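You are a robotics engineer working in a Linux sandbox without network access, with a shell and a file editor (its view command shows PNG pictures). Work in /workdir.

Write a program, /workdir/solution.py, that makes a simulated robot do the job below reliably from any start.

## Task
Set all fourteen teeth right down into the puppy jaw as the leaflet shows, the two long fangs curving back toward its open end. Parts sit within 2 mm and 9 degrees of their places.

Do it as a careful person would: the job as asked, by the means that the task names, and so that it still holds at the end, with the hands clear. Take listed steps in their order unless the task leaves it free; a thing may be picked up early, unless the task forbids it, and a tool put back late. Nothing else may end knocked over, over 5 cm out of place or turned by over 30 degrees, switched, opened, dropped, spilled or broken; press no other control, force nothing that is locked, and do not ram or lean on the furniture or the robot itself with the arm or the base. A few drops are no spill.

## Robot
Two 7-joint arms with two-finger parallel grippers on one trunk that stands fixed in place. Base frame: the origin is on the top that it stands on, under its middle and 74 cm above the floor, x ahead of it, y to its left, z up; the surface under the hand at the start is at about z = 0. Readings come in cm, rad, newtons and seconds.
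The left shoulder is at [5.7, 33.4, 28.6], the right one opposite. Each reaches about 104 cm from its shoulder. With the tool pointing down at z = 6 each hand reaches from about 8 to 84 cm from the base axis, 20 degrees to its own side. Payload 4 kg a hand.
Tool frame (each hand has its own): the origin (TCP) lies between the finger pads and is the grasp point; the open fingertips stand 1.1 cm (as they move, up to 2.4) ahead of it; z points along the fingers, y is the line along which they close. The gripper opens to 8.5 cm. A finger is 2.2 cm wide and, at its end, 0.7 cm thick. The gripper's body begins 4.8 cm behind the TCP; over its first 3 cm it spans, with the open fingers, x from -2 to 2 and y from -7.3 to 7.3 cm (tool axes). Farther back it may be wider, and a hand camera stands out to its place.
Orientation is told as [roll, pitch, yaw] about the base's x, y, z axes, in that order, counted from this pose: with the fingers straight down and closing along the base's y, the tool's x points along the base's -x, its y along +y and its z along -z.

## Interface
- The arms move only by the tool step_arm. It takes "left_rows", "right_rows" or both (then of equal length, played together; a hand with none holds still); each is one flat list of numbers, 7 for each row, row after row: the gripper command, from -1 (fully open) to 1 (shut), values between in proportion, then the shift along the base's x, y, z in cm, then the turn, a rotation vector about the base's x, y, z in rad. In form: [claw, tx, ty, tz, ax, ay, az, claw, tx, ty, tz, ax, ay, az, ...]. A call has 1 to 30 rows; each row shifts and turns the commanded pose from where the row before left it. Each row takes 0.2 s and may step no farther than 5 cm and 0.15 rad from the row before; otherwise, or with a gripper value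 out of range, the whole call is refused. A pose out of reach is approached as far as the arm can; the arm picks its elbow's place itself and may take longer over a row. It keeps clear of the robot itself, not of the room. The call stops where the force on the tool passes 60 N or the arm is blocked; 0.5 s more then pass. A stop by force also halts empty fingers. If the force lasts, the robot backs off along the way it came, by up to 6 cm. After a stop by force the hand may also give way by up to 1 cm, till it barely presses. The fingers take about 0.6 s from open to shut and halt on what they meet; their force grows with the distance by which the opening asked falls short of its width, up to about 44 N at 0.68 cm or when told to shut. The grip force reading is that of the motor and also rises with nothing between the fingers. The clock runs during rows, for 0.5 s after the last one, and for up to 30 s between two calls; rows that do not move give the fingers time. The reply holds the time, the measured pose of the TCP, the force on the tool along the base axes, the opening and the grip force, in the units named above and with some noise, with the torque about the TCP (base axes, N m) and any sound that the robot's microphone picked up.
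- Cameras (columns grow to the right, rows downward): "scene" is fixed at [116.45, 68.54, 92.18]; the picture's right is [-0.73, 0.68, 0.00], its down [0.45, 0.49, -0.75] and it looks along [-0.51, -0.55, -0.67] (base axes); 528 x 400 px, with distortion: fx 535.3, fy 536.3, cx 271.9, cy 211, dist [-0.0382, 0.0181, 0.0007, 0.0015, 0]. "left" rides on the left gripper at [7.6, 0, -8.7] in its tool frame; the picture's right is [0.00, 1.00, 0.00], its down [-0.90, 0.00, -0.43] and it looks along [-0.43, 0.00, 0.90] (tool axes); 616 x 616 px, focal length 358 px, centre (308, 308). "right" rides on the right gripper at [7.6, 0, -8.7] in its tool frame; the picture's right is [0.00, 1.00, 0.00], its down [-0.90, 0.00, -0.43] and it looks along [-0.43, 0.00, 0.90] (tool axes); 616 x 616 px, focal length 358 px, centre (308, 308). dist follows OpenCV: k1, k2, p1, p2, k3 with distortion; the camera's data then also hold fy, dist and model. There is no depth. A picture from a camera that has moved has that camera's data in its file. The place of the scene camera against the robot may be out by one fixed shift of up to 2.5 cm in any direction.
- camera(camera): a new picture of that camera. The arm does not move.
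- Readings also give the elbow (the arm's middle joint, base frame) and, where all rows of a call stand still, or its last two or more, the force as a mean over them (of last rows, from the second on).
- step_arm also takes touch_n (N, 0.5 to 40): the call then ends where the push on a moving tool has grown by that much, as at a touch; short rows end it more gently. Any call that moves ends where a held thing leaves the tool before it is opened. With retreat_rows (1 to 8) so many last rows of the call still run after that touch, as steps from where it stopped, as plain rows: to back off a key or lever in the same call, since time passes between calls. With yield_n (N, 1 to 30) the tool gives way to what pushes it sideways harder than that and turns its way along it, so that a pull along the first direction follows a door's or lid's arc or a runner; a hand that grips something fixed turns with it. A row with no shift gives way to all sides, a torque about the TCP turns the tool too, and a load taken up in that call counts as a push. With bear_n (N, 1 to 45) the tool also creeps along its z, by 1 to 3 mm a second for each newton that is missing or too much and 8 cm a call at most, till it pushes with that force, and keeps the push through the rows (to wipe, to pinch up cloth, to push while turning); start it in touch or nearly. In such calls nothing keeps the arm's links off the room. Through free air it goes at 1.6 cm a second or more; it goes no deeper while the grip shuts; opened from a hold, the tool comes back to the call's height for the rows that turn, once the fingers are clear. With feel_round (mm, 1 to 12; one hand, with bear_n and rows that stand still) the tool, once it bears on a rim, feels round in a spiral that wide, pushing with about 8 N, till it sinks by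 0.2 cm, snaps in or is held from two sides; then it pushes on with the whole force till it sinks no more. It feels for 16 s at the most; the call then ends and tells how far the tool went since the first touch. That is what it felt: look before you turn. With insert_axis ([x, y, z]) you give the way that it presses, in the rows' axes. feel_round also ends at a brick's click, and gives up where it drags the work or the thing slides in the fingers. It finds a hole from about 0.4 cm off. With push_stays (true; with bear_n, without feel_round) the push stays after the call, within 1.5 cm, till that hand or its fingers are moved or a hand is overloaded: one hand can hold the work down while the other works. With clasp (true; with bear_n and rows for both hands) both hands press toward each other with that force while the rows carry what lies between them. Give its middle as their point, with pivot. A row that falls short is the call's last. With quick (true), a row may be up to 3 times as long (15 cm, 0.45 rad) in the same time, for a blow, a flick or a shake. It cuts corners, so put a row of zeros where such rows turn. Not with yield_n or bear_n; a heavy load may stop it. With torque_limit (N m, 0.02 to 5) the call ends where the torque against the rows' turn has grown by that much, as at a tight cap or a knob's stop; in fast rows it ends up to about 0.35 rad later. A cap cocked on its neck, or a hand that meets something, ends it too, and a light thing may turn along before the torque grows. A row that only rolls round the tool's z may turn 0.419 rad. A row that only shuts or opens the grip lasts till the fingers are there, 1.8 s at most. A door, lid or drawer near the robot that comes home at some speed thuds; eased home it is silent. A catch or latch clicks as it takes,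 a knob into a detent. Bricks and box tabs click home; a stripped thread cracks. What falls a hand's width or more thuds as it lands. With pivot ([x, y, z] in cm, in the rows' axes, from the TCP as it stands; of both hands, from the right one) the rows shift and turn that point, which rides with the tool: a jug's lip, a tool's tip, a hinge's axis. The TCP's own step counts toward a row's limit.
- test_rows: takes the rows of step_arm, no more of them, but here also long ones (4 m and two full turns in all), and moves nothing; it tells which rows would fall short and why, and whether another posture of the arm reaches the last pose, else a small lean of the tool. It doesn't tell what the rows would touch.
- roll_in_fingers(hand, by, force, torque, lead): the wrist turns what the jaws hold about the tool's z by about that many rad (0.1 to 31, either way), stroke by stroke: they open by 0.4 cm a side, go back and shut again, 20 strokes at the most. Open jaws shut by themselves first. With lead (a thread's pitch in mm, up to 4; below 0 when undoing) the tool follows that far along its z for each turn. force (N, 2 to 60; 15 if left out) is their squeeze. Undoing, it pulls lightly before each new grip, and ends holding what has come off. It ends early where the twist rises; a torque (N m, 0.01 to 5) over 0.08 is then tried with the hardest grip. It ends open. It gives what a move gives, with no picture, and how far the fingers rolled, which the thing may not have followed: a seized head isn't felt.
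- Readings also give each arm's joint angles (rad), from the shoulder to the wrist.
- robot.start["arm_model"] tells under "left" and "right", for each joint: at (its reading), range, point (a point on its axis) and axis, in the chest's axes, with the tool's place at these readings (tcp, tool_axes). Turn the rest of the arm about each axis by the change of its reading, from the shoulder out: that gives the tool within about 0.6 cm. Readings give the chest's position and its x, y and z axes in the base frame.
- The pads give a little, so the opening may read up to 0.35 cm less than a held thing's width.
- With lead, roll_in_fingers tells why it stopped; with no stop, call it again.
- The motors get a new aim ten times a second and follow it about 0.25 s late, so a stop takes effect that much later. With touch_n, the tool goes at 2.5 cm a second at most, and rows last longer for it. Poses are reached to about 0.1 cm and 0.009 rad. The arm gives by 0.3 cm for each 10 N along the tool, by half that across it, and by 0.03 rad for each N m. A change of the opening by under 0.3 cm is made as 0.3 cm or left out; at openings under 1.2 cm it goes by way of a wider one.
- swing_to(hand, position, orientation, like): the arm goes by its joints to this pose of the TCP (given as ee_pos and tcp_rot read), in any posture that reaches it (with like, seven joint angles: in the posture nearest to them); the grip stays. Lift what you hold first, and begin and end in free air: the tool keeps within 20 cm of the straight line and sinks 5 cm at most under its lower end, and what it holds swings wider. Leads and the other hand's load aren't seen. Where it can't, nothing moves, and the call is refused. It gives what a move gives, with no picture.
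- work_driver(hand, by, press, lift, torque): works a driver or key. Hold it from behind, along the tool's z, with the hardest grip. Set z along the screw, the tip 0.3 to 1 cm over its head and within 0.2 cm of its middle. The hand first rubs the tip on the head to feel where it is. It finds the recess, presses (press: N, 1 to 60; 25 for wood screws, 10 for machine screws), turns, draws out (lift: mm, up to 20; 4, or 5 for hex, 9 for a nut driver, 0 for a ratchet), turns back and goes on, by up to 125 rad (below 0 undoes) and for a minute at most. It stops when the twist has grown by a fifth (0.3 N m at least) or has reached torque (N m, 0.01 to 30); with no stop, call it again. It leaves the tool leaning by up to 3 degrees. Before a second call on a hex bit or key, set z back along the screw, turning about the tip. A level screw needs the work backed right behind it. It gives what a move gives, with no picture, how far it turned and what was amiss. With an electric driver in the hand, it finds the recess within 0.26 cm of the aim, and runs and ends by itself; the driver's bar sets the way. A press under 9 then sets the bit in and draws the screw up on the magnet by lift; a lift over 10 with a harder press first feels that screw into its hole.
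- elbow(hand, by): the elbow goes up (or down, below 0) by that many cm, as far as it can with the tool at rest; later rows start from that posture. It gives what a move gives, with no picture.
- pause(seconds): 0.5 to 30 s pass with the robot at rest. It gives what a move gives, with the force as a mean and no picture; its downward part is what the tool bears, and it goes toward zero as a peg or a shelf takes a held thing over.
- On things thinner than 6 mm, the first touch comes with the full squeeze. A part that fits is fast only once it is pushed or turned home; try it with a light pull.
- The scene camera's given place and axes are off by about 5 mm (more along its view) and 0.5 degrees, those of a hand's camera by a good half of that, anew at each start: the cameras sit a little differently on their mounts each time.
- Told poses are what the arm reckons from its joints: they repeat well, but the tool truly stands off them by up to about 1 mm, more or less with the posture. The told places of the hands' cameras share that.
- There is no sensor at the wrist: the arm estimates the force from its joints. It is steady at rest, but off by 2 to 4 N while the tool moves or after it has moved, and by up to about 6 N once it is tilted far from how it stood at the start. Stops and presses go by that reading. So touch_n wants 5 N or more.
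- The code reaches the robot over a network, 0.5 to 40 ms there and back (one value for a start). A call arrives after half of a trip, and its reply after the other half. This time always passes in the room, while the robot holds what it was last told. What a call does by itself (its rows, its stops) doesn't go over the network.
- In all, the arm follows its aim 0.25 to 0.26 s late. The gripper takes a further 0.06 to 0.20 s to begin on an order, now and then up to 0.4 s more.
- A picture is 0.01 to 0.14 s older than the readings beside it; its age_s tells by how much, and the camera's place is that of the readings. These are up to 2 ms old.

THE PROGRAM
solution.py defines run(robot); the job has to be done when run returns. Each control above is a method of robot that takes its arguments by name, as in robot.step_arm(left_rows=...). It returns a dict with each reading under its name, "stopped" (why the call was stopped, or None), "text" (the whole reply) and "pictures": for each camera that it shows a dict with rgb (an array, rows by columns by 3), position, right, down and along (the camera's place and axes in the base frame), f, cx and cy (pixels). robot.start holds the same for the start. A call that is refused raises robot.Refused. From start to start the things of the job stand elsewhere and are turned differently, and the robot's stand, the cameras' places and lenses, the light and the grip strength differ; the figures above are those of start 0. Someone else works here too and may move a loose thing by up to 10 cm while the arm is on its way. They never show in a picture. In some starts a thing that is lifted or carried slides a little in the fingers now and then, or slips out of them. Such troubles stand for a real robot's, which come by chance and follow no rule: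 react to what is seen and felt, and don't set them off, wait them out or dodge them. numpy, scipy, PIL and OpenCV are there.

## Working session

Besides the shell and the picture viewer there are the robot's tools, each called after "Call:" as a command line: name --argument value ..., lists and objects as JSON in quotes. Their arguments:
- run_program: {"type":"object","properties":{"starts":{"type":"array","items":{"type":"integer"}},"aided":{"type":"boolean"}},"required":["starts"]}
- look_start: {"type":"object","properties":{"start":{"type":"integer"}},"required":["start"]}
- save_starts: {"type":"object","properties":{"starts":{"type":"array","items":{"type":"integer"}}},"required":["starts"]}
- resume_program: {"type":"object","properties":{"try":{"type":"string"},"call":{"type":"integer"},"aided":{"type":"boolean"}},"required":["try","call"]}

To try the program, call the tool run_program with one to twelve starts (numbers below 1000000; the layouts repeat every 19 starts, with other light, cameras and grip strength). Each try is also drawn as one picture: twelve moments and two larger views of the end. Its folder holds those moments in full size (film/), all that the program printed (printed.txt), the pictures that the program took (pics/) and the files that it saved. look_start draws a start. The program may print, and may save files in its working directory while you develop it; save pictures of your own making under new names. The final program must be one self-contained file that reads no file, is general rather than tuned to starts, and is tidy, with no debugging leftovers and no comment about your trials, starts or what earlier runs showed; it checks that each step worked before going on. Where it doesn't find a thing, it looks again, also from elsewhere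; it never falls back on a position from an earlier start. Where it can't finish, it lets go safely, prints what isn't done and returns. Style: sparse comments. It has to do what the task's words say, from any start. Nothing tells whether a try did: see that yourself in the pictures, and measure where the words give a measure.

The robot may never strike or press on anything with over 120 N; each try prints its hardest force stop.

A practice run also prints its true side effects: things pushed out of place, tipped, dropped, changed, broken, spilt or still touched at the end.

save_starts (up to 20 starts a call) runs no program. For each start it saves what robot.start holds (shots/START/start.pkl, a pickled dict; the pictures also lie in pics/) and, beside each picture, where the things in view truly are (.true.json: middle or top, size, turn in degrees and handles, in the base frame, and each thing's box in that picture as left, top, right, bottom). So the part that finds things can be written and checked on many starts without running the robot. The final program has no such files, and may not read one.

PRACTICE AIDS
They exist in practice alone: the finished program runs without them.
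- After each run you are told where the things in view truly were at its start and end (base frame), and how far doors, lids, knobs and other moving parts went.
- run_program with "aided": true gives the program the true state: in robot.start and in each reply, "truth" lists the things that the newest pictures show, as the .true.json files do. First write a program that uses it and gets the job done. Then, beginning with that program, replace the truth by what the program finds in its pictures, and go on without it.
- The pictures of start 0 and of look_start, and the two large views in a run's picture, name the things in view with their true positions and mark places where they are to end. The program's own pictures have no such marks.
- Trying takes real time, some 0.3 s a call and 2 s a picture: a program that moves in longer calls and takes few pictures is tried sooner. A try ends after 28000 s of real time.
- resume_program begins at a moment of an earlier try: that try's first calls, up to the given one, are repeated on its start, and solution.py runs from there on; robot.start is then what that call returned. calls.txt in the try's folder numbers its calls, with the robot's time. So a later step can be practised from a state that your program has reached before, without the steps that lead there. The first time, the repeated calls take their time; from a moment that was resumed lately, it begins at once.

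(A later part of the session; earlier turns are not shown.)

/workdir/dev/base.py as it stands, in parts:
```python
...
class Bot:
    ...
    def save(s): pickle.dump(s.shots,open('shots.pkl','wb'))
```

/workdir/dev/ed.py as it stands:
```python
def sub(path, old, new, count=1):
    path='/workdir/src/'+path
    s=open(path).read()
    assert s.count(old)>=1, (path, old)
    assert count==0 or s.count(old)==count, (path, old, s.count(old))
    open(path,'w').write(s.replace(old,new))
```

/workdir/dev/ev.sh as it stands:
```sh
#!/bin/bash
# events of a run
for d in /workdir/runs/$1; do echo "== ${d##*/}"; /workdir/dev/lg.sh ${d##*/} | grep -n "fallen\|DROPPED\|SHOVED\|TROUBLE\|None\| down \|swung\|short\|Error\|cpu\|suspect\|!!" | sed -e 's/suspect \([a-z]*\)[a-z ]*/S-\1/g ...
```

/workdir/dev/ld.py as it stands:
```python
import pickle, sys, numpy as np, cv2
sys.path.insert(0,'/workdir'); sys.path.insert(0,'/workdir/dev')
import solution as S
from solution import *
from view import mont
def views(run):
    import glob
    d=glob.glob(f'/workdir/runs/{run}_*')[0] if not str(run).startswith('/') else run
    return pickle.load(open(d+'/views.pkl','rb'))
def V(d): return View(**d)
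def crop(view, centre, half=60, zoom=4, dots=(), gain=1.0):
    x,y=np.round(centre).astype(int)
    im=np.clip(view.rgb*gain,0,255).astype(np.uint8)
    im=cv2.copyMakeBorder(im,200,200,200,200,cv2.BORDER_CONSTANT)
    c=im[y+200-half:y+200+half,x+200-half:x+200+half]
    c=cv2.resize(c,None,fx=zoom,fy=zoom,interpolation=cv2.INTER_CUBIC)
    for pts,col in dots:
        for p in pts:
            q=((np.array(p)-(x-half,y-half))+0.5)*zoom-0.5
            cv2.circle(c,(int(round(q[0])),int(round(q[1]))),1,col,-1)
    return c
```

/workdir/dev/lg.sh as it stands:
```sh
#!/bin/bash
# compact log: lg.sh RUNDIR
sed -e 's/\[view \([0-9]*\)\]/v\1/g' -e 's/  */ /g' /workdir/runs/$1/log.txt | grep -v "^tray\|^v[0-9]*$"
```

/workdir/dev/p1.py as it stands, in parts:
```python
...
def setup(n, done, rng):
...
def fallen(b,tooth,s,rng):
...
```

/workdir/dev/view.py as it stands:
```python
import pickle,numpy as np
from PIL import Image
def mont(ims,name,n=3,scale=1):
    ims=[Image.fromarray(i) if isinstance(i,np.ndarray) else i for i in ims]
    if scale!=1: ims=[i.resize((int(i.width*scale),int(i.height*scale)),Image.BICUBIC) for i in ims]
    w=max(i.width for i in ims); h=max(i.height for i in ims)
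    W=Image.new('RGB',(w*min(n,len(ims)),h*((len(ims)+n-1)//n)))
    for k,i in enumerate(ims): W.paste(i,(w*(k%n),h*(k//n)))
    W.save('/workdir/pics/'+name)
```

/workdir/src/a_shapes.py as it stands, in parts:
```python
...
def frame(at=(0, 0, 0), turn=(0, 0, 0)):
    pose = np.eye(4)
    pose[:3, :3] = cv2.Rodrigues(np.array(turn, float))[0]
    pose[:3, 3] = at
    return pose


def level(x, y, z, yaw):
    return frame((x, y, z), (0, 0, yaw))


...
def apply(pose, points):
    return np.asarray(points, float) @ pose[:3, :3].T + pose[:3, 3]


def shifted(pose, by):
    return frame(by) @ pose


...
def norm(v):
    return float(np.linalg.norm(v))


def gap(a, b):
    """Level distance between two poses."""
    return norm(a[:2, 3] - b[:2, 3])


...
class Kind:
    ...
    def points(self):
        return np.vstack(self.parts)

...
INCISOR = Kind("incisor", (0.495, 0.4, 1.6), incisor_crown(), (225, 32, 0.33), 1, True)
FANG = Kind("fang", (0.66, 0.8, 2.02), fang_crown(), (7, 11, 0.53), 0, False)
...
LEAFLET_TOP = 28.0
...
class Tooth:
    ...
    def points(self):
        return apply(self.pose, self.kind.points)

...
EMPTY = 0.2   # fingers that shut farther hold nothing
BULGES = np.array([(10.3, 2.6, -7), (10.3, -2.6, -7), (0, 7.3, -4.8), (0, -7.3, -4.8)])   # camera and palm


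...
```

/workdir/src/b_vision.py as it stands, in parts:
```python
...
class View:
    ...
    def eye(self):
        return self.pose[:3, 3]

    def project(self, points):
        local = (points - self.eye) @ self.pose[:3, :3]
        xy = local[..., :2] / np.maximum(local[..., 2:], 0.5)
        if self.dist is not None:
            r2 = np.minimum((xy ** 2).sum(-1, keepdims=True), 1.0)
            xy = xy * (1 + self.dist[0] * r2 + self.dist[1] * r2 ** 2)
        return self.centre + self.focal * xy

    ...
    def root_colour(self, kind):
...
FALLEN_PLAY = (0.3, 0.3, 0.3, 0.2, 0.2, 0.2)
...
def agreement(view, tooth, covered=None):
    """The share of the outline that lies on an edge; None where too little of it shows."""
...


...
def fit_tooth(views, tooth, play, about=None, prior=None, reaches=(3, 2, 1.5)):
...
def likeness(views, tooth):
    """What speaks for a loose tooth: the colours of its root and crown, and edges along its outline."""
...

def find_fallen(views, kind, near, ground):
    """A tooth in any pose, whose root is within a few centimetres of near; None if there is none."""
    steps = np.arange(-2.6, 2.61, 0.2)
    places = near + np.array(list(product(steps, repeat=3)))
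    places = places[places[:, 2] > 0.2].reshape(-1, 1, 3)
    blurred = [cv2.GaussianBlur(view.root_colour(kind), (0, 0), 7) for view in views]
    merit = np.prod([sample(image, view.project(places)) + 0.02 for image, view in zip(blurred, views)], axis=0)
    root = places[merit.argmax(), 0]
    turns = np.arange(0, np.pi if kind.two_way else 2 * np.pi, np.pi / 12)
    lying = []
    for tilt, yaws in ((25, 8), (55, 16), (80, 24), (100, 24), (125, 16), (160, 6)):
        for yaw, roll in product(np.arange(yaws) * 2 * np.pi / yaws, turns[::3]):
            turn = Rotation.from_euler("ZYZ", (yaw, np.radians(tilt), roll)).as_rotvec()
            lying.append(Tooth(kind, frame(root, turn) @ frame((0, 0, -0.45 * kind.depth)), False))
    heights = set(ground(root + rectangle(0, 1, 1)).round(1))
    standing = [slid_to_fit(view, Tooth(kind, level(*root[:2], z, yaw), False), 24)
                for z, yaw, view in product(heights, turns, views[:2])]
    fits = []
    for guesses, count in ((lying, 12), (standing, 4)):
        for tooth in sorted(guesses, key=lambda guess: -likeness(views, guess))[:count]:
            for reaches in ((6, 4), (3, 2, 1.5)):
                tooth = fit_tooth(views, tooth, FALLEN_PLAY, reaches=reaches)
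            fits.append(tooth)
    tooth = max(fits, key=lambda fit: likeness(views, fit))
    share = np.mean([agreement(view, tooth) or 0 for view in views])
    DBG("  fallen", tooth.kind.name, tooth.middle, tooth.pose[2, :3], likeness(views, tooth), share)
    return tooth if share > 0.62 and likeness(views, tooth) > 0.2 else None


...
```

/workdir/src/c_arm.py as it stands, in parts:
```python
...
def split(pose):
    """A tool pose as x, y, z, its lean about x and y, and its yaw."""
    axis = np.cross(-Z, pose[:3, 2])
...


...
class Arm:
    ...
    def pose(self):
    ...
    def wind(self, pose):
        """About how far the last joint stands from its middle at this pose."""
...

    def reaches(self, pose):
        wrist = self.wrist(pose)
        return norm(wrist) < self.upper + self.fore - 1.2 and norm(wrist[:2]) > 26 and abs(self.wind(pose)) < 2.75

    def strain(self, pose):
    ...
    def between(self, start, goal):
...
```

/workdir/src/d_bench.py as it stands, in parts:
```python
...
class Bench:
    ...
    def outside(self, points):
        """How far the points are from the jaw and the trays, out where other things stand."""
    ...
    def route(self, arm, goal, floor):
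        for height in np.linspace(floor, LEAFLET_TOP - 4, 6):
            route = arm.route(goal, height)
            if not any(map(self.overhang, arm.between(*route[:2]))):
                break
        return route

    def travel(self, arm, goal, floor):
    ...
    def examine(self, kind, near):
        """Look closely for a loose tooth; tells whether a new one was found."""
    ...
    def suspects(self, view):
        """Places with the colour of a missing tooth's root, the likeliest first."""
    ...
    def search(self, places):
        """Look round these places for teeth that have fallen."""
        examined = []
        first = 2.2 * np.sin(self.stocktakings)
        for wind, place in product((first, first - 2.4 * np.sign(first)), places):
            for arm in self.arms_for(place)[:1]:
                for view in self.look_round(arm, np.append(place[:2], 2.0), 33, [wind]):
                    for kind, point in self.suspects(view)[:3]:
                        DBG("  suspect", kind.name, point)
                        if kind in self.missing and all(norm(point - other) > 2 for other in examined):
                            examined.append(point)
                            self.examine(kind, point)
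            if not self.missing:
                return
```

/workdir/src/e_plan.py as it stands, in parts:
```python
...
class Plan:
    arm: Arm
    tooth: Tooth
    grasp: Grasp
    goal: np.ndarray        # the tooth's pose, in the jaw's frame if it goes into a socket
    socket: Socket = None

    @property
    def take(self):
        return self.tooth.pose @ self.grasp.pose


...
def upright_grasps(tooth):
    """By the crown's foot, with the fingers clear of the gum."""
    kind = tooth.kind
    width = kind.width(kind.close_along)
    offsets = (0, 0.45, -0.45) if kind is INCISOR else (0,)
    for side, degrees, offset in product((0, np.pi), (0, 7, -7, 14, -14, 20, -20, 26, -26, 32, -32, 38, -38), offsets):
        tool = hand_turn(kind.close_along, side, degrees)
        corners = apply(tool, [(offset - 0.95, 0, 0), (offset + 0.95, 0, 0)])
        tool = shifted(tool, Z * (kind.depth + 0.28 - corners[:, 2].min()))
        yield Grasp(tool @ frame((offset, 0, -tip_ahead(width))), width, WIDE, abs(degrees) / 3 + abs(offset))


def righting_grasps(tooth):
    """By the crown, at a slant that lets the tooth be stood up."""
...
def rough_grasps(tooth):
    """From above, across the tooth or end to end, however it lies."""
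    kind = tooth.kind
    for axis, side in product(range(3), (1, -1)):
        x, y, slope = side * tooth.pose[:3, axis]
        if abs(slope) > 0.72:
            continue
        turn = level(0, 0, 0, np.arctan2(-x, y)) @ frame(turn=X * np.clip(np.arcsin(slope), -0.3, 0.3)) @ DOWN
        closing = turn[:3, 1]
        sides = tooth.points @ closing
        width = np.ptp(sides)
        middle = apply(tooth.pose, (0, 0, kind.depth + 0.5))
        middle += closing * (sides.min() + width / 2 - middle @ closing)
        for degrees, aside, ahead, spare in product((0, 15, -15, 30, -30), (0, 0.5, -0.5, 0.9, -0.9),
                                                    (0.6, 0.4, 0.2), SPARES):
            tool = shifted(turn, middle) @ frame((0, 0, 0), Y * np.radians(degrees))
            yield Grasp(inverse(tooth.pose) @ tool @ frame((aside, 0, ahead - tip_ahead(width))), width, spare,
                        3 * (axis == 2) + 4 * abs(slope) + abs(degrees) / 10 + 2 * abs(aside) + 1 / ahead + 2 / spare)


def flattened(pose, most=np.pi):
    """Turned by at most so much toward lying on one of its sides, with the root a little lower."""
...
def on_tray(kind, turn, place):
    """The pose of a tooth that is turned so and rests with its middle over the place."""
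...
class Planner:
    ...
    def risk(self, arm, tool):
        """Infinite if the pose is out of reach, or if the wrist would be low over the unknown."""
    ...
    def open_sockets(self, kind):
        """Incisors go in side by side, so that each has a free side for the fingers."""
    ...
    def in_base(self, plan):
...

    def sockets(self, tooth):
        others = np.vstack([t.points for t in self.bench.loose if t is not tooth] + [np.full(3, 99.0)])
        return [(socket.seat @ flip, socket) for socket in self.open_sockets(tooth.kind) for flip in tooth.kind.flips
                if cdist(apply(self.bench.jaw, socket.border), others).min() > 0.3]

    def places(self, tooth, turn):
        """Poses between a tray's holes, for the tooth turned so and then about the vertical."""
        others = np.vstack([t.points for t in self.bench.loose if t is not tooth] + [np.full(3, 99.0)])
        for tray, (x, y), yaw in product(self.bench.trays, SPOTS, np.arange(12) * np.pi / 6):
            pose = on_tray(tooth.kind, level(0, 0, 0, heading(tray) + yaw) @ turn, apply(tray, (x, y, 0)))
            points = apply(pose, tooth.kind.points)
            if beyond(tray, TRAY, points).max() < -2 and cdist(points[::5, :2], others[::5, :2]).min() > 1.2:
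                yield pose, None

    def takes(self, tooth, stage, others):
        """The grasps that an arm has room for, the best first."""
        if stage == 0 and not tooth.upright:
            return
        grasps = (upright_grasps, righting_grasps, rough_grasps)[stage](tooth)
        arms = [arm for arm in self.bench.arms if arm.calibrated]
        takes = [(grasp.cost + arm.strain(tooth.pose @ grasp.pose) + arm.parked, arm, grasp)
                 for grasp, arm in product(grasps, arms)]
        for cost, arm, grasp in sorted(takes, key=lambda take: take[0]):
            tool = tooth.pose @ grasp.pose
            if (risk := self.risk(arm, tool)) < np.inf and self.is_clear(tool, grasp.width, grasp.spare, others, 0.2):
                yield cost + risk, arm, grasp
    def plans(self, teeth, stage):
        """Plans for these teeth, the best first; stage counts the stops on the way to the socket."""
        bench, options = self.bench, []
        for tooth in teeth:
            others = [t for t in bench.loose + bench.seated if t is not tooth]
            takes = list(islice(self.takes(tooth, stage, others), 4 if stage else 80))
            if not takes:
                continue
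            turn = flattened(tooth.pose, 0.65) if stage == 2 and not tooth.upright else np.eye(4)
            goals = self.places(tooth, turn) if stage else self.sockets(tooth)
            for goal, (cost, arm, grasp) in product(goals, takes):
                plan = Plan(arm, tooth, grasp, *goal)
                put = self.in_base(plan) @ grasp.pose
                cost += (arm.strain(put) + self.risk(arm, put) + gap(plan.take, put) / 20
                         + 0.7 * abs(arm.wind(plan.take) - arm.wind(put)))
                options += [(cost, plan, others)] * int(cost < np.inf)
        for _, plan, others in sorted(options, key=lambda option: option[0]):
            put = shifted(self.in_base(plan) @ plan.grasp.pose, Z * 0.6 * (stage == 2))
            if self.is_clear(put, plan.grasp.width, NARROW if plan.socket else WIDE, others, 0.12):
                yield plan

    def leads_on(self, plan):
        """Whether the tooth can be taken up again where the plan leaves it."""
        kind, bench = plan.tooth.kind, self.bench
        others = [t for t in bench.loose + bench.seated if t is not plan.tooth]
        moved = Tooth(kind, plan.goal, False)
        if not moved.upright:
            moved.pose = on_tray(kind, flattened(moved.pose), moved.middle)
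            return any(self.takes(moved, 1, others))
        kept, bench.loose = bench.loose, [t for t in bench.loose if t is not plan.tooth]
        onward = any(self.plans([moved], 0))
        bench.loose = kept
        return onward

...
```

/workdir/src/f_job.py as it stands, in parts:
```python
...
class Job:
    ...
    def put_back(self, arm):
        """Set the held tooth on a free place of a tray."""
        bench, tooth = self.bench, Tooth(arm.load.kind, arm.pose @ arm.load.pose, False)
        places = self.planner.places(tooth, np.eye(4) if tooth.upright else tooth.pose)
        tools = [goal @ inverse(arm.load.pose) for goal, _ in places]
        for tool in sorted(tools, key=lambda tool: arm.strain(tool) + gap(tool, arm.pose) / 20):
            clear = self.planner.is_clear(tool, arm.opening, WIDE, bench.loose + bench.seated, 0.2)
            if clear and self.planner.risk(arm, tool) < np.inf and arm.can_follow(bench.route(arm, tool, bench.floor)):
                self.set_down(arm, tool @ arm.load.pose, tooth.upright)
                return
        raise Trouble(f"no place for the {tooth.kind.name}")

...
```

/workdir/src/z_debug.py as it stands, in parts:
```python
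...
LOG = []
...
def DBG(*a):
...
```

```bash
cd /workdir && grep -n "passed its limit" runs/021_start21/trace.txt | cut -c1-60; n=$(grep -n "passed its limit" runs/021_start21/trace.txt | head -1 | cut -d: -f1); sed -n "$((n-6)),$((n+2))p" runs/021_start21/trace.txt | cut -c1-230; cat dev/s1.py
```

```text
758:809 t=2387.9 left n=18  [20.59 -6.67 25.06 -0.04 -0.07 -
802 t=2355.9 right n=25  [ 33.05 -58.98  35.03   0.    -0.    -2.1 ] F=[-0.6  1.4  0.7] w=8.51 q=[-0.46  0.15  0.37  1.56 -0.06  1.44  1.88] 
802 t=2361.1 left n=23  [52.59 13.54 12.93  0.    0.   -2.13] F=[ 0.9 -0.1 -1.6] w=8.51 q=[ 0.45  0.64  0.09  1.56 -0.06  0.95 -1.36] 
803 t=2366.0 left n=18  [53.76 10.25 15.01  0.    0.    2.46] F=[ 0.6  0.4 -0.3] w=8.51 q=[ 0.25  0.69 -0.34  1.43  0.25  1.06  0.04] 
804 t=2370.2 left n=18  [50.37 10.7  12.93  0.   -0.    0.76] F=[1.3 0.2 0.5] w=8.51 q=[ 0.02  0.76 -0.76  1.57  0.58  1.04  1.44] 
807 t=2380.1 left n=17  [ 5.25 -4.46 28.96 -0.   -0.   -0.15] F=[ 0.5  0.6 -1.3] w=8.51 q=[ 0.73  0.4  -1.2   1.69  0.39  1.32  1.29] 
808 t=2383.7 left n=15  [ 15.14 -14.13  25.16  -0.     0.01   1.55] F=[ 0.   0.9 -0.9] w=8.51 q=[ 0.99  0.53 -0.62  1.44  0.3   1.27 -0.05] 
809 t=2387.9 left n=18  [20.59 -6.67 25.06 -0.04 -0.07 -3.14] F=[-2.  -0.6 -0.3] w=8.51 q=[ 1.07  0.3  -0.24  1.71  0.14  1.09 -1.36] stopped in row 18 (left hand): the force on the tool passed its limit at 72 N (the readings are 
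811 t=2389.4 left n=5  [20.58 -6.7  25.11 -0.04 -0.06 -3.12] F=[-2.3  0.2  2. ] w=8.51 q=[ 1.06  0.3  -0.24  1.7   0.13  1.1  -1.37] 
811 t=2395.1 left n=25  [32.98 58.98 34.91 -0.01  0.   -1.26] F=[ 0.5  1.6 -1.2] w=8.51 q=[ 0.01  0.2   0.98  1.58 -0.17  1.46 -0.91] 
from ld import *
from PIL import Image
d='/workdir/runs/'+sys.argv[1]
vs=pickle.load(open(d+'/views.pkl','rb'))
ims=[np.clip(V(vs[int(i)]).rgb,0,255).astype(np.uint8) for i in sys.argv[2:]]
while len(ims)%2: ims.append(ims[0]*0)
Image.fromarray(np.vstack([np.hstack(ims[i:i+2]) for i in range(0,len(ims),2)])).save('/tmp/s1.png')
```

```bash
cd /workdir && dev/ev.sh '021_start5' 900 | awk '/would fall short/{k=substr($0,index($0,"hand"),90); if(k==p){next}; p=k} {print}' | cut -c1-200 | tail -n +9 | head -90
```

```text
104:v58 fallen incisor [70.42 6.69 0.59] [-0.01 1. -0.01] 2.88 0.94
105:left hand would fall short: row 6 (row 6: joint 4 at its end (1 is at the shoulder); short by 0.5 cm and 0.244 rad; another posture of the arm rea
139:left hand would fall short: row 6 (row 6: joint 4 at its end (1 is at the shoulder); short by 1.2 cm and 0.087 rad; another posture of the arm rea
301:TROUBLE no incisor within reach
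303:v82 fallen incisor [70.41 6.69 0.63] [ 0.01 1. -0.01] 2.80 0.97
304:incisor left None [70.44 6.49 2.63 0. -0.01 -1.3 ] [49.99 3.77 4.23 -0.12 0.09 -2.25] 606.40
307:TROUBLE the left arm did not get there: out of reach
308: down [ 0.01 0.01 -0.98] [-1. 0.3 0. ]
309:v86 fallen incisor [49.91 9.04 2.18] [ 0.04 1. -0. ] 3.30 0.87
311:v95 fallen incisor [49.93 9.04 2.19] [ 0.05 1. -0. ] 3.39 0.87
312:incisor left None [48.8 9.31 4.24 -0.16 -0.77 3.01] [40.21 9.88 4.65 -0.08 0.78 -3.04] 698.80
316:  down [ 0.05 0.04 -0.93] [0.3 0.6 1.5]
317:v100 fallen incisor [38.2 9.65 3.45] [-0. -0. 1.] 1.51 0.92
321:DROPPED incisor [47.94 12.78 13.04]
342:v112 S-incisor[46.02 13.12 2.2 ]
343:v115 fallen incisor [47.05 12.37 2.1 ] [-0.74 0.63 -0.24] 3.86 0.94
344:TROUBLE no incisor within reach
347:v124 fallen incisor [47.05 12.38 2.1 ] [-0.73 0.64 -0.24] 3.85 0.94
348:TROUBLE no incisor within reach
351:v133 fallen incisor [47.04 12.39 2.09] [-0.73 0.64 -0.24] 3.86 0.93
352:TROUBLE no incisor within reach
355:v142 fallen incisor [47.04 12.37 2.09] [-0.74 0.63 -0.24] 3.86 0.97
390:TROUBLE no incisor within reach
392:v161 fallen incisor [47.05 12.36 2.1 ] [-0.74 0.63 -0.24] 3.86 0.96
393:TROUBLE no incisor within reach
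396:v170 fallen incisor [47.04 12.36 2.06] [-0.74 0.63 -0.24] 3.85 0.95
397:TROUBLE no incisor within reach
400:v179 fallen incisor [47.06 12.38 2.11] [-0.74 0.63 -0.24] 3.84 0.93
401:TROUBLE no incisor within reach
404:v188 fallen incisor [47.04 12.36 2.06] [-0.74 0.63 -0.24] 3.87 0.96
405:TROUBLE no incisor within reach
408:v197 fallen incisor [47.04 12.36 2.04] [-0.73 0.64 -0.24] 3.85 0.94
409:TROUBLE no incisor within reach
412:v206 fallen incisor [47.05 12.37 2.07] [-0.73 0.63 -0.24] 3.85 0.96
431:cpu 94 s, 211 views
```

```bash
cd /workdir/dev && cat ld.py fake.py; cat > p3.py <<'EOF'
from p1 import *
from ld import V
import pickle
vs=pickle.load(open('/workdir/runs/021_start5/views.pkl','rb'))
rng=np.random.default_rng(0)
job,tooth,s=setup(5,11,rng); b=job.bench
b.loose=[t for t in b.loose if t.kind is FANG]
t=find_fallen([V(vs[i]) for i in (113,114,115)],INCISOR,np.array([46,13.1,2.2]),b.ground)
print(t.pose, t.points[:,2].min())
b.loose.append(t)
pickle.dump(t.pose,open('/tmp/t5.pkl','wb'))
others=[x for x in b.loose+b.seated if x is not t]
for st in (1,2):
    tk=list(job.planner.takes(t,st,others)); print(st,len(list((righting_grasps,rough_grasps)[st-1](t))),len(tk))
    ps=list(job.planner.plans([t],st)); print(' plans',len(ps), sum(job.planner.leads_on(p) for p in ps[:200]))
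EOF
python3 p3.py; python3 s1.py 021_start5 113 114
```

```text
import pickle, sys, numpy as np, cv2
sys.path.insert(0,'/workdir'); sys.path.insert(0,'/workdir/dev')
import solution as S
from solution import *
from view import mont
def views(run):
    import glob
    d=glob.glob(f'/workdir/runs/{run}_*')[0] if not str(run).startswith('/') else run
    return pickle.load(open(d+'/views.pkl','rb'))
def V(d): return View(**d)
def crop(view, centre, half=60, zoom=4, dots=(), gain=1.0):
    x,y=np.round(centre).astype(int)
    im=np.clip(view.rgb*gain,0,255).astype(np.uint8)
    im=cv2.copyMakeBorder(im,200,200,200,200,cv2.BORDER_CONSTANT)
    c=im[y+200-half:y+200+half,x+200-half:x+200+half]
    c=cv2.resize(c,None,fx=zoom,fy=zoom,interpolation=cv2.INTER_CUBIC)
    for pts,col in dots:
        for p in pts:
            q=((np.array(p)-(x-half,y-half))+0.5)*zoom-0.5
            cv2.circle(c,(int(round(q[0])),int(round(q[1]))),1,col,-1)
    return c
from ld import *
import json, time
class Fake:
    Refused=KeyError
    def __init__(s,n): s.start=pickle.load(open(f'/workdir/shots/{n}/start.pkl','rb'))
    def test_rows(s,**k): return {'text':'ok'}
def truth(n):
    return json.load(open(f'/workdir/shots/{n}/pics/000_scene.true.json'))
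[[ 0.35  0.66  0.67 45.78]
 [ 0.58  0.41 -0.7  13.71]
 [-0.74  0.63 -0.24  2.56]
 [ 0.    0.    0.    1.  ]] 1.153970841907537
1 0 0
 plans 0 0
2 600 0
 plans 0 0
```

View /tmp/s1.png

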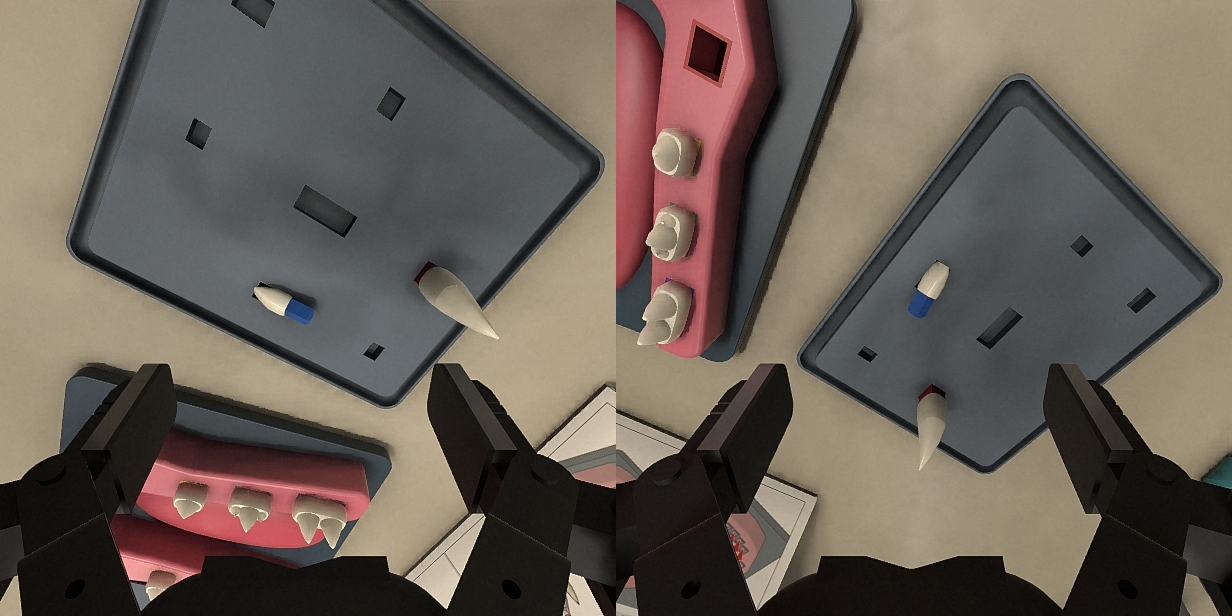

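```bash
cd /workdir/dev && cat > p4.py <<'EOF'
from ld import *
from PIL import Image
vs=pickle.load(open('/workdir/runs/021_start21/views.pkl','rb'))
ims=[]
for i in (189,190,191,199,200,201):
    v=V(vs[i]); c=v.project(np.array([48.6,9,5.2]))
    a=crop(v,c,half=70,zoom=3)
    m=v.root_colour(FANG); v2=V(vs[i]); v2.rgb=np.dstack([m,v.ivory,m*0])*255
    ims.append(np.vstack([a,crop(v2,c,half=70,zoom=3)]))
Image.fromarray(np.hstack(ims[:3])).save('/tmp/s1.png')
EOF
python3 p4.py
```

```text
(no output)
```

View /tmp/s1.png

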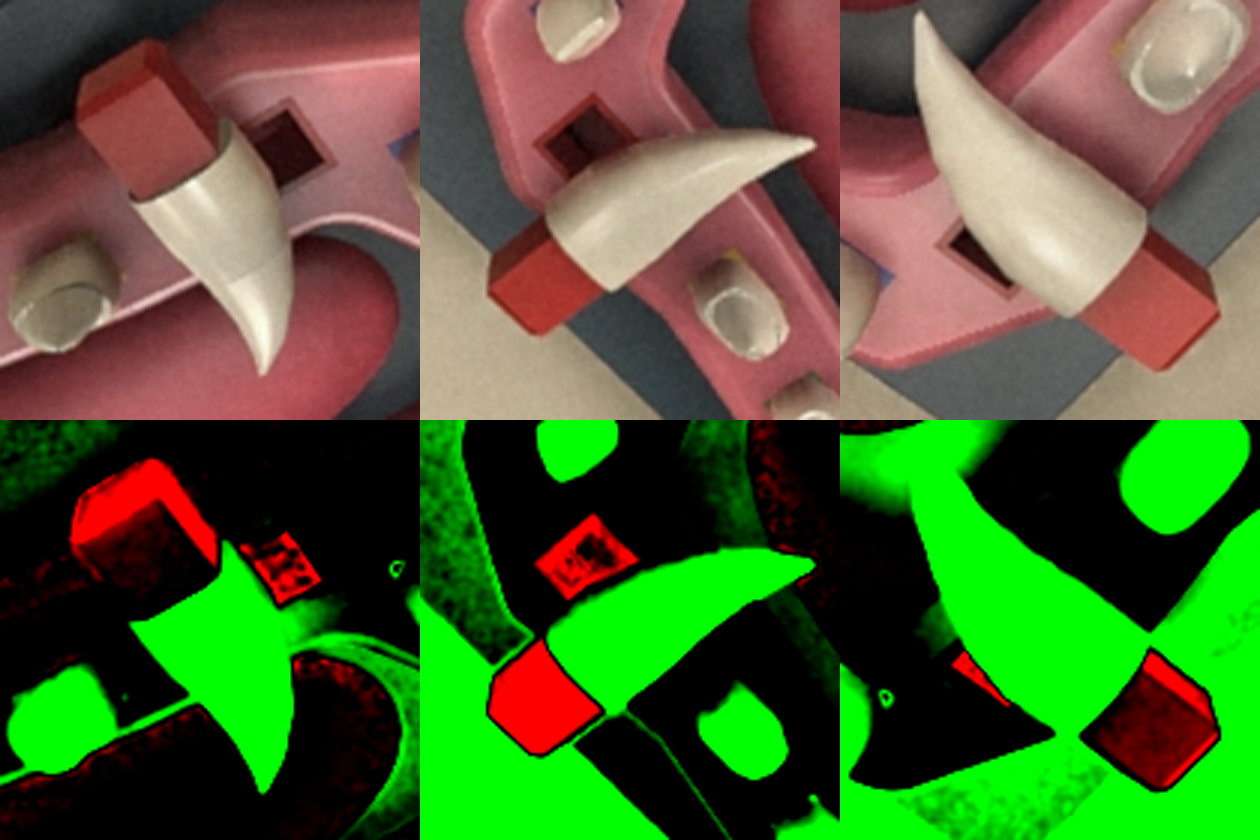

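```bash
cd /workdir/dev && cat ed.py && cp -r ../src ../src_v3 && cat > e1.py <<'EOF'
from ed import *
sub('b_vision.py', '''    fits = []
    for guesses, count in ((lying, 12), (standing, 4)):
        for tooth in sorted(guesses, key=lambda guess: -likeness(views, guess))[:count]:
            for reaches in ((6, 4), (3, 2, 1.5)):
                tooth = fit_tooth(views, tooth, FALLEN_PLAY, reaches=reaches)
            fits.append(tooth)
    tooth = max(fits, key=lambda fit: likeness(views, fit))
    share = np.mean([agreement(view, tooth) or 0 for view in views])
    DBG("  fallen", tooth.kind.name, tooth.middle, tooth.pose[2, :3], likeness(views, tooth), share)
    return tooth if share > 0.62 and likeness(views, tooth) > 0.2 else None
''', '''    fits = best_fits(views, lying, 12) + best_fits(views, standing, 4)
    for rounds_left in (2, 1, 0):
        tooth = max(fits, key=lambda fit: likeness(views, fit))
        share = np.mean([agreement(view, tooth) or 0 for view in views])
        if share > 0.8 or likeness(views, tooth) < -1.5 or not rounds_left:
            break
        nearby = [Tooth(kind, shifted(tooth.pose @ level(0, 0, z, roll), side * 0.4), False)
                  for z, roll, side in product((-0.5, 0, 0.5), turns[::2], (X, -X, Y, -Y, Z, -Z))]
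        fits = [tooth] + best_fits(views, nearby, 10)
    DBG("  fallen", tooth.kind.name, tooth.middle, tooth.pose[2, :3], likeness(views, tooth), share)
    return tooth if share > 0.62 and likeness(views, tooth) > 0.2 else None
''')
sub('b_vision.py', '''def find_fallen(views''', '''def best_fits(views, guesses, count):
    fits = sorted(guesses, key=lambda guess: -likeness(views, guess))[:count]
    for reaches in ((6, 4), (3, 2, 1.5)):
        fits = [fit_tooth(views, tooth, FALLEN_PLAY, reaches=reaches) for tooth in fits]
    return fits


def find_fallen(views''')
EOF
python3 e1.py; ../mk.sh; cat > p5.py <<'EOF'
from p1 import *
from ld import V
import pickle
vs=pickle.load(open('/workdir/runs/021_start21/views.pkl','rb'))
tr=pickle.load(open('/workdir/runs/021_start21/truths.pkl','rb'))
job,tooth,s=setup(2,12,np.random.default_rng(0)); b=job.bench
for last,near in ((191,(49.16,10.87,3.4)),(201,(48.42,9.19,5)),(281,(48.85,10.71,2.4)),(322,(48.5,11.47,2)),(337,(50.28,11.7,2)),(353,(50.83,11.3,2))):
    t0=time.time()
    t=find_fallen([V(vs[i]) for i in range(last-2,last+1)],FANG,np.array(near),b.ground)
    print(last,S.LOG[-1],f'{time.time()-t0:.1f}s',[x.get('centre',x.get('middle')) for x in tr[last] if 'canine' in x['name']])
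EOF
python3 p5.py
```

```text
def sub(path, old, new, count=1):
    path='/workdir/src/'+path
    s=open(path).read()
    assert s.count(old)>=1, (path, old)
    assert count==0 or s.count(old)==count, (path, old, s.count(old))
    open(path,'w').write(s.replace(old,new))
191   fallen fang [48.71  8.86  5.27] [ 1.   -0.03  0.01] 3.32 0.84 6.3s [[50.7, -22.8, 2.9], [48.6, 8.8, 5.3]]
201   fallen fang [48.7   8.85  5.29] [ 1.   -0.04  0.01] 4.30 0.86 6.7s [[50.7, -22.8, 2.9], [48.6, 8.8, 5.3]]
281   fallen fang [48.71  8.85  5.28] [ 1.   -0.03  0.01] 3.33 0.84 6.3s [[49.7, -2.3, 5.8], [48.6, 8.8, 5.3]]
322   fallen fang [48.7   8.88  5.28] [ 1.   -0.04  0.01] 3.29 0.85 6.2s [[49.7, -2.3, 5.8], [48.6, 8.8, 5.3]]
337   fallen fang [48.72  8.86  5.26] [ 1.   -0.03  0.01] 3.94 0.88 4.9s [[49.7, -2.3, 5.8], [48.6, 8.8, 5.3]]
353   fallen fang [48.83  8.88  5.22] [ 1.   -0.04  0.01] 3.47 0.81 6.9s [[49.8, -2.2, 5.8], [48.6, 8.9, 5.3]]
```

```bash
cd /workdir/dev && cat > p6.py <<'EOF'
from p1 import *
from ld import V
import pickle
vs=pickle.load(open('/workdir/runs/021_start21/views.pkl','rb'))
job,tooth,s=setup(2,12,np.random.default_rng(0)); b=job.bench
b.loose=[t for t in b.loose if t.pose[1,3]>0]
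for last,near in ((120,(51.28,-15.5,2.4)),(132,(50.75,-24.7,2.4))):
    t=find_fallen([V(vs[i]) for i in range(last-2,last+1)],FANG,np.array(near),b.ground)
    print(t.pose,t.points[:,2].min())
    b.loose.append(t)
    others=[x for x in b.loose+b.seated if x is not t]
    flat=Tooth(FANG,on_tray(FANG,flattened(t.pose),t.middle),False)
    print(flat.pose)
    for tt in (t,flat):
        tk=list(job.planner.takes(tt,1,others)); print(len(list(righting_grasps(tt))),len(tk),[(round(c,1),a.name,split(tt.pose@g.pose)) for c,a,g in tk[:3]])
    ps=list(job.planner.plans([t],1)); print(' plans',len(ps), sum(job.planner.leads_on(p) for p in ps[:100]))
    b.loose.remove(t)
EOF
python3 p6.py
```

```text
[[ -0.16  -0.01   0.99  47.91]
 [  0.99  -0.03   0.16 -14.12]
 [  0.02   1.     0.01   2.65]
 [  0.     0.     0.     1.  ]] 1.5826575978743906
[[ -0.16  -0.14   0.98  47.94]
 [  0.99  -0.02   0.16 -14.11]
 [ -0.     0.99   0.14   2.41]
 [  0.     0.     0.     1.  ]]
336 0 []
336 72 [(14.6, 'right', array([ 51.04, -13.62,   4.42,  -0.08,   0.52,  -2.98])), (15.8, 'right', array([ 51.14, -13.6 ,   4.59,  -0.08,   0.52,  -2.98])), (15.8, 'right', array([ 51.44, -13.56,   4.41,  -0.08,   0.52,  -2.98]))]
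 plans 0 0
[[ -0.    -0.02   1.    47.33]
 [  1.    -0.03   0.   -22.74]
 [  0.03   1.     0.02   2.62]
 [  0.     0.     0.     1.  ]] 1.5539130825490286
[[ -0.    -0.14   0.99  47.37]
 [  1.    -0.     0.   -22.74]
 [  0.     0.99   0.14   2.41]
 [  0.     0.     0.     1.  ]]
336 0 []
336 36 [(14.2, 'right', array([ 50.51, -22.73,   4.42,  -0.  ,   0.52,  -3.14])), (15.3, 'right', array([ 50.91, -22.72,   4.41,  -0.  ,   0.52,  -3.14])), (15.3, 'right', array([ 50.61, -22.72,   4.59,  -0.  ,   0.52,  -3.14]))]
 plans 0 0
```

```bash
cd /workdir/dev && cat > e2.py <<'EOF'
from ed import *
sub('a_shapes.py', '''BULGES = np.array([(10.3, 2.6, -7), (10.3, -2.6, -7), (0, 7.3, -4.8), (0, -7.3, -4.8)])   # camera and palm
''', '''BULGES = np.array([(x, side * y, z) for x, y, z in ((10.3, 2.6, -7), (0, 7.3, -4.8), (0, 3, 2))
                   for side in (-1, 1)])   # camera, palm and fingertips
''')
sub('c_arm.py', '''    def reaches(self, pose):
        wrist = self.wrist(pose)
        return norm(wrist) < self.upper + self.fore - 1.2 and norm(wrist[:2]) > 26 and abs(self.wind(pose)) < 2.75
''', '''    def too_far(self, pose):
        return norm(self.wrist(pose)) > self.upper + self.fore - 1.2

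    def reaches(self, pose):
        return not self.too_far(pose) and norm(self.wrist(pose)[:2]) > 26 and abs(self.wind(pose)) < 2.75
''')
sub('d_bench.py', '''        for height in np.linspace(floor, LEAFLET_TOP - 4, 6):
            route = arm.route(goal, height)
            if not any(map(self.overhang, arm.between(*route[:2]))):
                break
        return route
''', '''        """The lowest way that keeps off the leaflet, or else the highest within reach."""
        route = arm.route(goal, floor)
        for height in np.linspace(floor, LEAFLET_TOP + 0.5, 8)[1:]:
            higher = arm.route(goal, height)
            if not any(map(self.overhang, arm.between(*route[:2]))) or any(map(arm.too_far, higher[:2])):
                break
            route = higher
        return route
''')
sub('d_bench.py', '''        """Look round these places for teeth that have fallen."""
        examined = []
''', '''        """Look round these places for fallen teeth; out on the table two views have to agree."""
        seen, examined = [], []
''')
sub('d_bench.py', '''                    for kind, point in self.suspects(view)[:3]:
                        DBG("  suspect", kind.name, point)
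                        if kind in self.missing and all(norm(point - other) > 2 for other in examined):
                            examined.append(point)
                            self.examine(kind, point)
''', '''                    suspects = self.suspects(view)
                    likely = [(kind, point) for kind, point in suspects if self.outside(point) < 3
                              or any(kind is other and norm(point - place) < 1.5 for other, place in seen)]
                    seen += suspects
                    for kind, point in likely[:3]:
                        DBG("  suspect", kind.name, point)
                        if kind in self.missing and all(norm(point - other) > 2 for other in examined):
                            examined.append(point)
                            self.examine(kind, point)
''')
sub('d_bench.py', "norm(point - place) < 1.5 for other, place in seen", "norm(point - there) < 1.5 for other, there in seen")
sub('e_plan.py', '''    kind = tooth.kind
    for axis, side in product(range(3), (1, -1)):
        x, y, slope = side * tooth.pose[:3, axis]
        if abs(slope) > 0.72:
            continue
''', '''    kind = tooth.kind
    across = np.cross(Z, tooth.pose[:3, 2])
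    lines = [*tooth.pose[:3, :3].T] + [across] * (not tooth.upright and norm(across) > 0.3)
    for axis, side in product(range(len(lines)), (1, -1)):
        x, y, slope = side * lines[axis]
        if abs(slope) > 0.72:
            continue
''')
sub('e_plan.py', '''3 * (axis == 2) + 4 * abs(slope)''', '''(0, 0, 3, 1.5)[axis] + 4 * abs(slope)''')
sub('e_plan.py', '''            moved.pose = on_tray(kind, flattened(moved.pose), moved.middle)
            return any(self.takes(moved, 1, others))
''', '''            flat = flattened(moved.pose)
            dip = frame(turn=0.13 * np.cross(Z, flat[:3, 2])) @ flat
            poses = [on_tray(kind, level(0, 0, 0, yaw) @ dip, moved.middle) for yaw in (-0.15, 0.15)]
            return all(any(self.takes(Tooth(kind, pose, False), 1, others)) for pose in poses)
''')
EOF
python3 e2.py; ../mk.sh; python3 p3.py | tail -4; (timeout 550 python3 p1.py 1 60 > /tmp/p1a.txt &  timeout 550 python3 p1.py 2 60 > /tmp/p1b.txt; wait); cat /tmp/p1a.txt /tmp/p1b.txt
```

```text
1 0 0
 plans 0 0
2 900 44
 plans 0 0
14 16 2 mediu X 1s g=0.0 jaw-frame [ 15.85 -14.25] axis [ 0.11 -0.99  0.  ] up [1. 0. 0.] tray 1.6
18 6 1 large X 1s g=1.6 jaw-frame [-26.41  14.33] axis [-0.96  0.08 -0.26] up [-0.97  0.   -0.26] tray -8.0
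Counter({'210': 29, '10': 22, '0': 7, 'X': 2})
35 18 11 incis X 1s g=0.0 jaw-frame [23.33  3.15] axis [-0.5   0.72 -0.47] up [-0.   -0.88 -0.47] tray 1.7
37 16 3 mediu X 1s g=0.0 jaw-frame [13.14 -4.6 ] axis [ 0.05  0.96 -0.26] up [ 0.97  0.   -0.26] tray 6.1
Counter({'210': 25, '10': 22, '0': 11, 'X': 2})
```

```bash
cd /workdir/dev && cat > e3.py <<'EOF'
from ed import *
sub('e_plan.py', '''            turn = flattened(tooth.pose, 0.65) if stage == 2 and not tooth.upright else np.eye(4)
            goals = self.places(tooth, turn) if stage else self.sockets(tooth)
            for goal, (cost, arm, grasp) in product(goals, takes):
                plan = Plan(arm, tooth, grasp, *goal)
                put = self.in_base(plan) @ grasp.pose
                cost += (arm.strain(put) + self.risk(arm, put) + gap(plan.take, put) / 20
                         + 0.7 * abs(arm.wind(plan.take) - arm.wind(put)))
''', '''            for (goal, socket, extra), (cost, arm, grasp) in product(self.goals(tooth, stage), takes):
                plan = Plan(arm, tooth, grasp, goal, socket)
                put = self.in_base(plan) @ grasp.pose
                cost += (extra + arm.strain(put) + self.risk(arm, put) + gap(plan.take, put) / 20
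                         + 0.7 * abs(arm.wind(plan.take) - arm.wind(put)))
''')
sub('e_plan.py', '''    def sockets(self, tooth):
        others = np.vstack([t.points for t in self.bench.loose if t is not tooth] + [np.full(3, 99.0)])
        return [(socket.seat @ flip, socket) for socket in self.open_sockets(tooth.kind) for flip in tooth.kind.flips
                if cdist(apply(self.bench.jaw, socket.border), others).min() > 0.3]

    def places(self, tooth, turn):
        """Poses between a tray's holes, for the tooth turned so and then about the vertical."""
        others = np.vstack([t.points for t in self.bench.loose if t is not tooth] + [np.full(3, 99.0)])
''', '''    def loose_points(self, without):
        return np.vstack([t.points for t in self.bench.loose if t is not without] + [np.full(3, 99.0)])

    def places(self, tooth, turn):
        """Poses between a tray's holes, for the tooth turned so and then about the vertical."""
        others = self.loose_points(tooth)
''')
sub('e_plan.py', '''                yield pose, None
''', '''                yield pose

    def goals(self, tooth, stage):
        """Where the tooth may go: its pose, the socket if any, and an extra cost."""
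        if stage == 0:
            others = self.loose_points(tooth)
            return [(socket.seat @ flip, socket, 0) for socket in self.open_sockets(tooth.kind)
                    if cdist(apply(self.bench.jaw, socket.border), others).min() > 0.3 for flip in tooth.kind.flips]
        if stage == 1 or tooth.upright:
            return [(pose, None, 0) for pose in self.places(tooth, np.eye(4))]
        return [(pose, None, extra) for most, extra in ((0.65, 0), (0.1, 6))
                for pose in self.places(tooth, flattened(tooth.pose, most))]
''')
sub('e_plan.py', "    socket: Socket = None\n", "    socket: Socket\n")
sub('f_job.py', "for goal, _ in places]", "for goal in places]")
EOF
python3 e3.py; ../mk.sh; python3 p3.py | tail -4; (timeout 550 python3 p1.py 1 60 > /tmp/p1a.txt &  timeout 550 python3 p1.py 3 60 > /tmp/p1b.txt; wait); cat /tmp/p1a.txt /tmp/p1b.txt
```

```text
1 0 0
 plans 0 0
2 900 44
 plans 394 107
14 16 2 mediu X 1s g=0.0 jaw-frame [ 15.85 -14.25] axis [ 0.11 -0.99  0.  ] up [1. 0. 0.] tray 1.6
18 6 1 large X 1s g=1.6 jaw-frame [-26.41  14.33] axis [-0.96  0.08 -0.26] up [-0.97  0.   -0.26] tray -8.0
Counter({'210': 29, '10': 22, '0': 7, 'X': 2})
3 3 8 incis X 1s g=0.0 jaw-frame [18.49 12.25] axis [-0.25 -0.97  0.  ] up [1. 0. 0.] tray 1.2
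20 0 5 small X 1s g=0.0 jaw-frame [11.64 -3.72] axis [-0.09  0.88 -0.47] up [ 0.88  0.   -0.47] tray 9.5
26 8 8 incis X 1s g=0.0 jaw-frame [11.29 -8.13] axis [-0.28 -0.92 -0.26] up [-0.    0.97 -0.26] tray 12.2
54 12 6 incis X 1s g=0.0 jaw-frame [-13.54  -4.01] axis [-0.03  0.88 -0.47] up [-0.   -0.88 -0.47] tray 1.7
Counter({'210': 28, '10': 22, '0': 6, 'X': 4})
```

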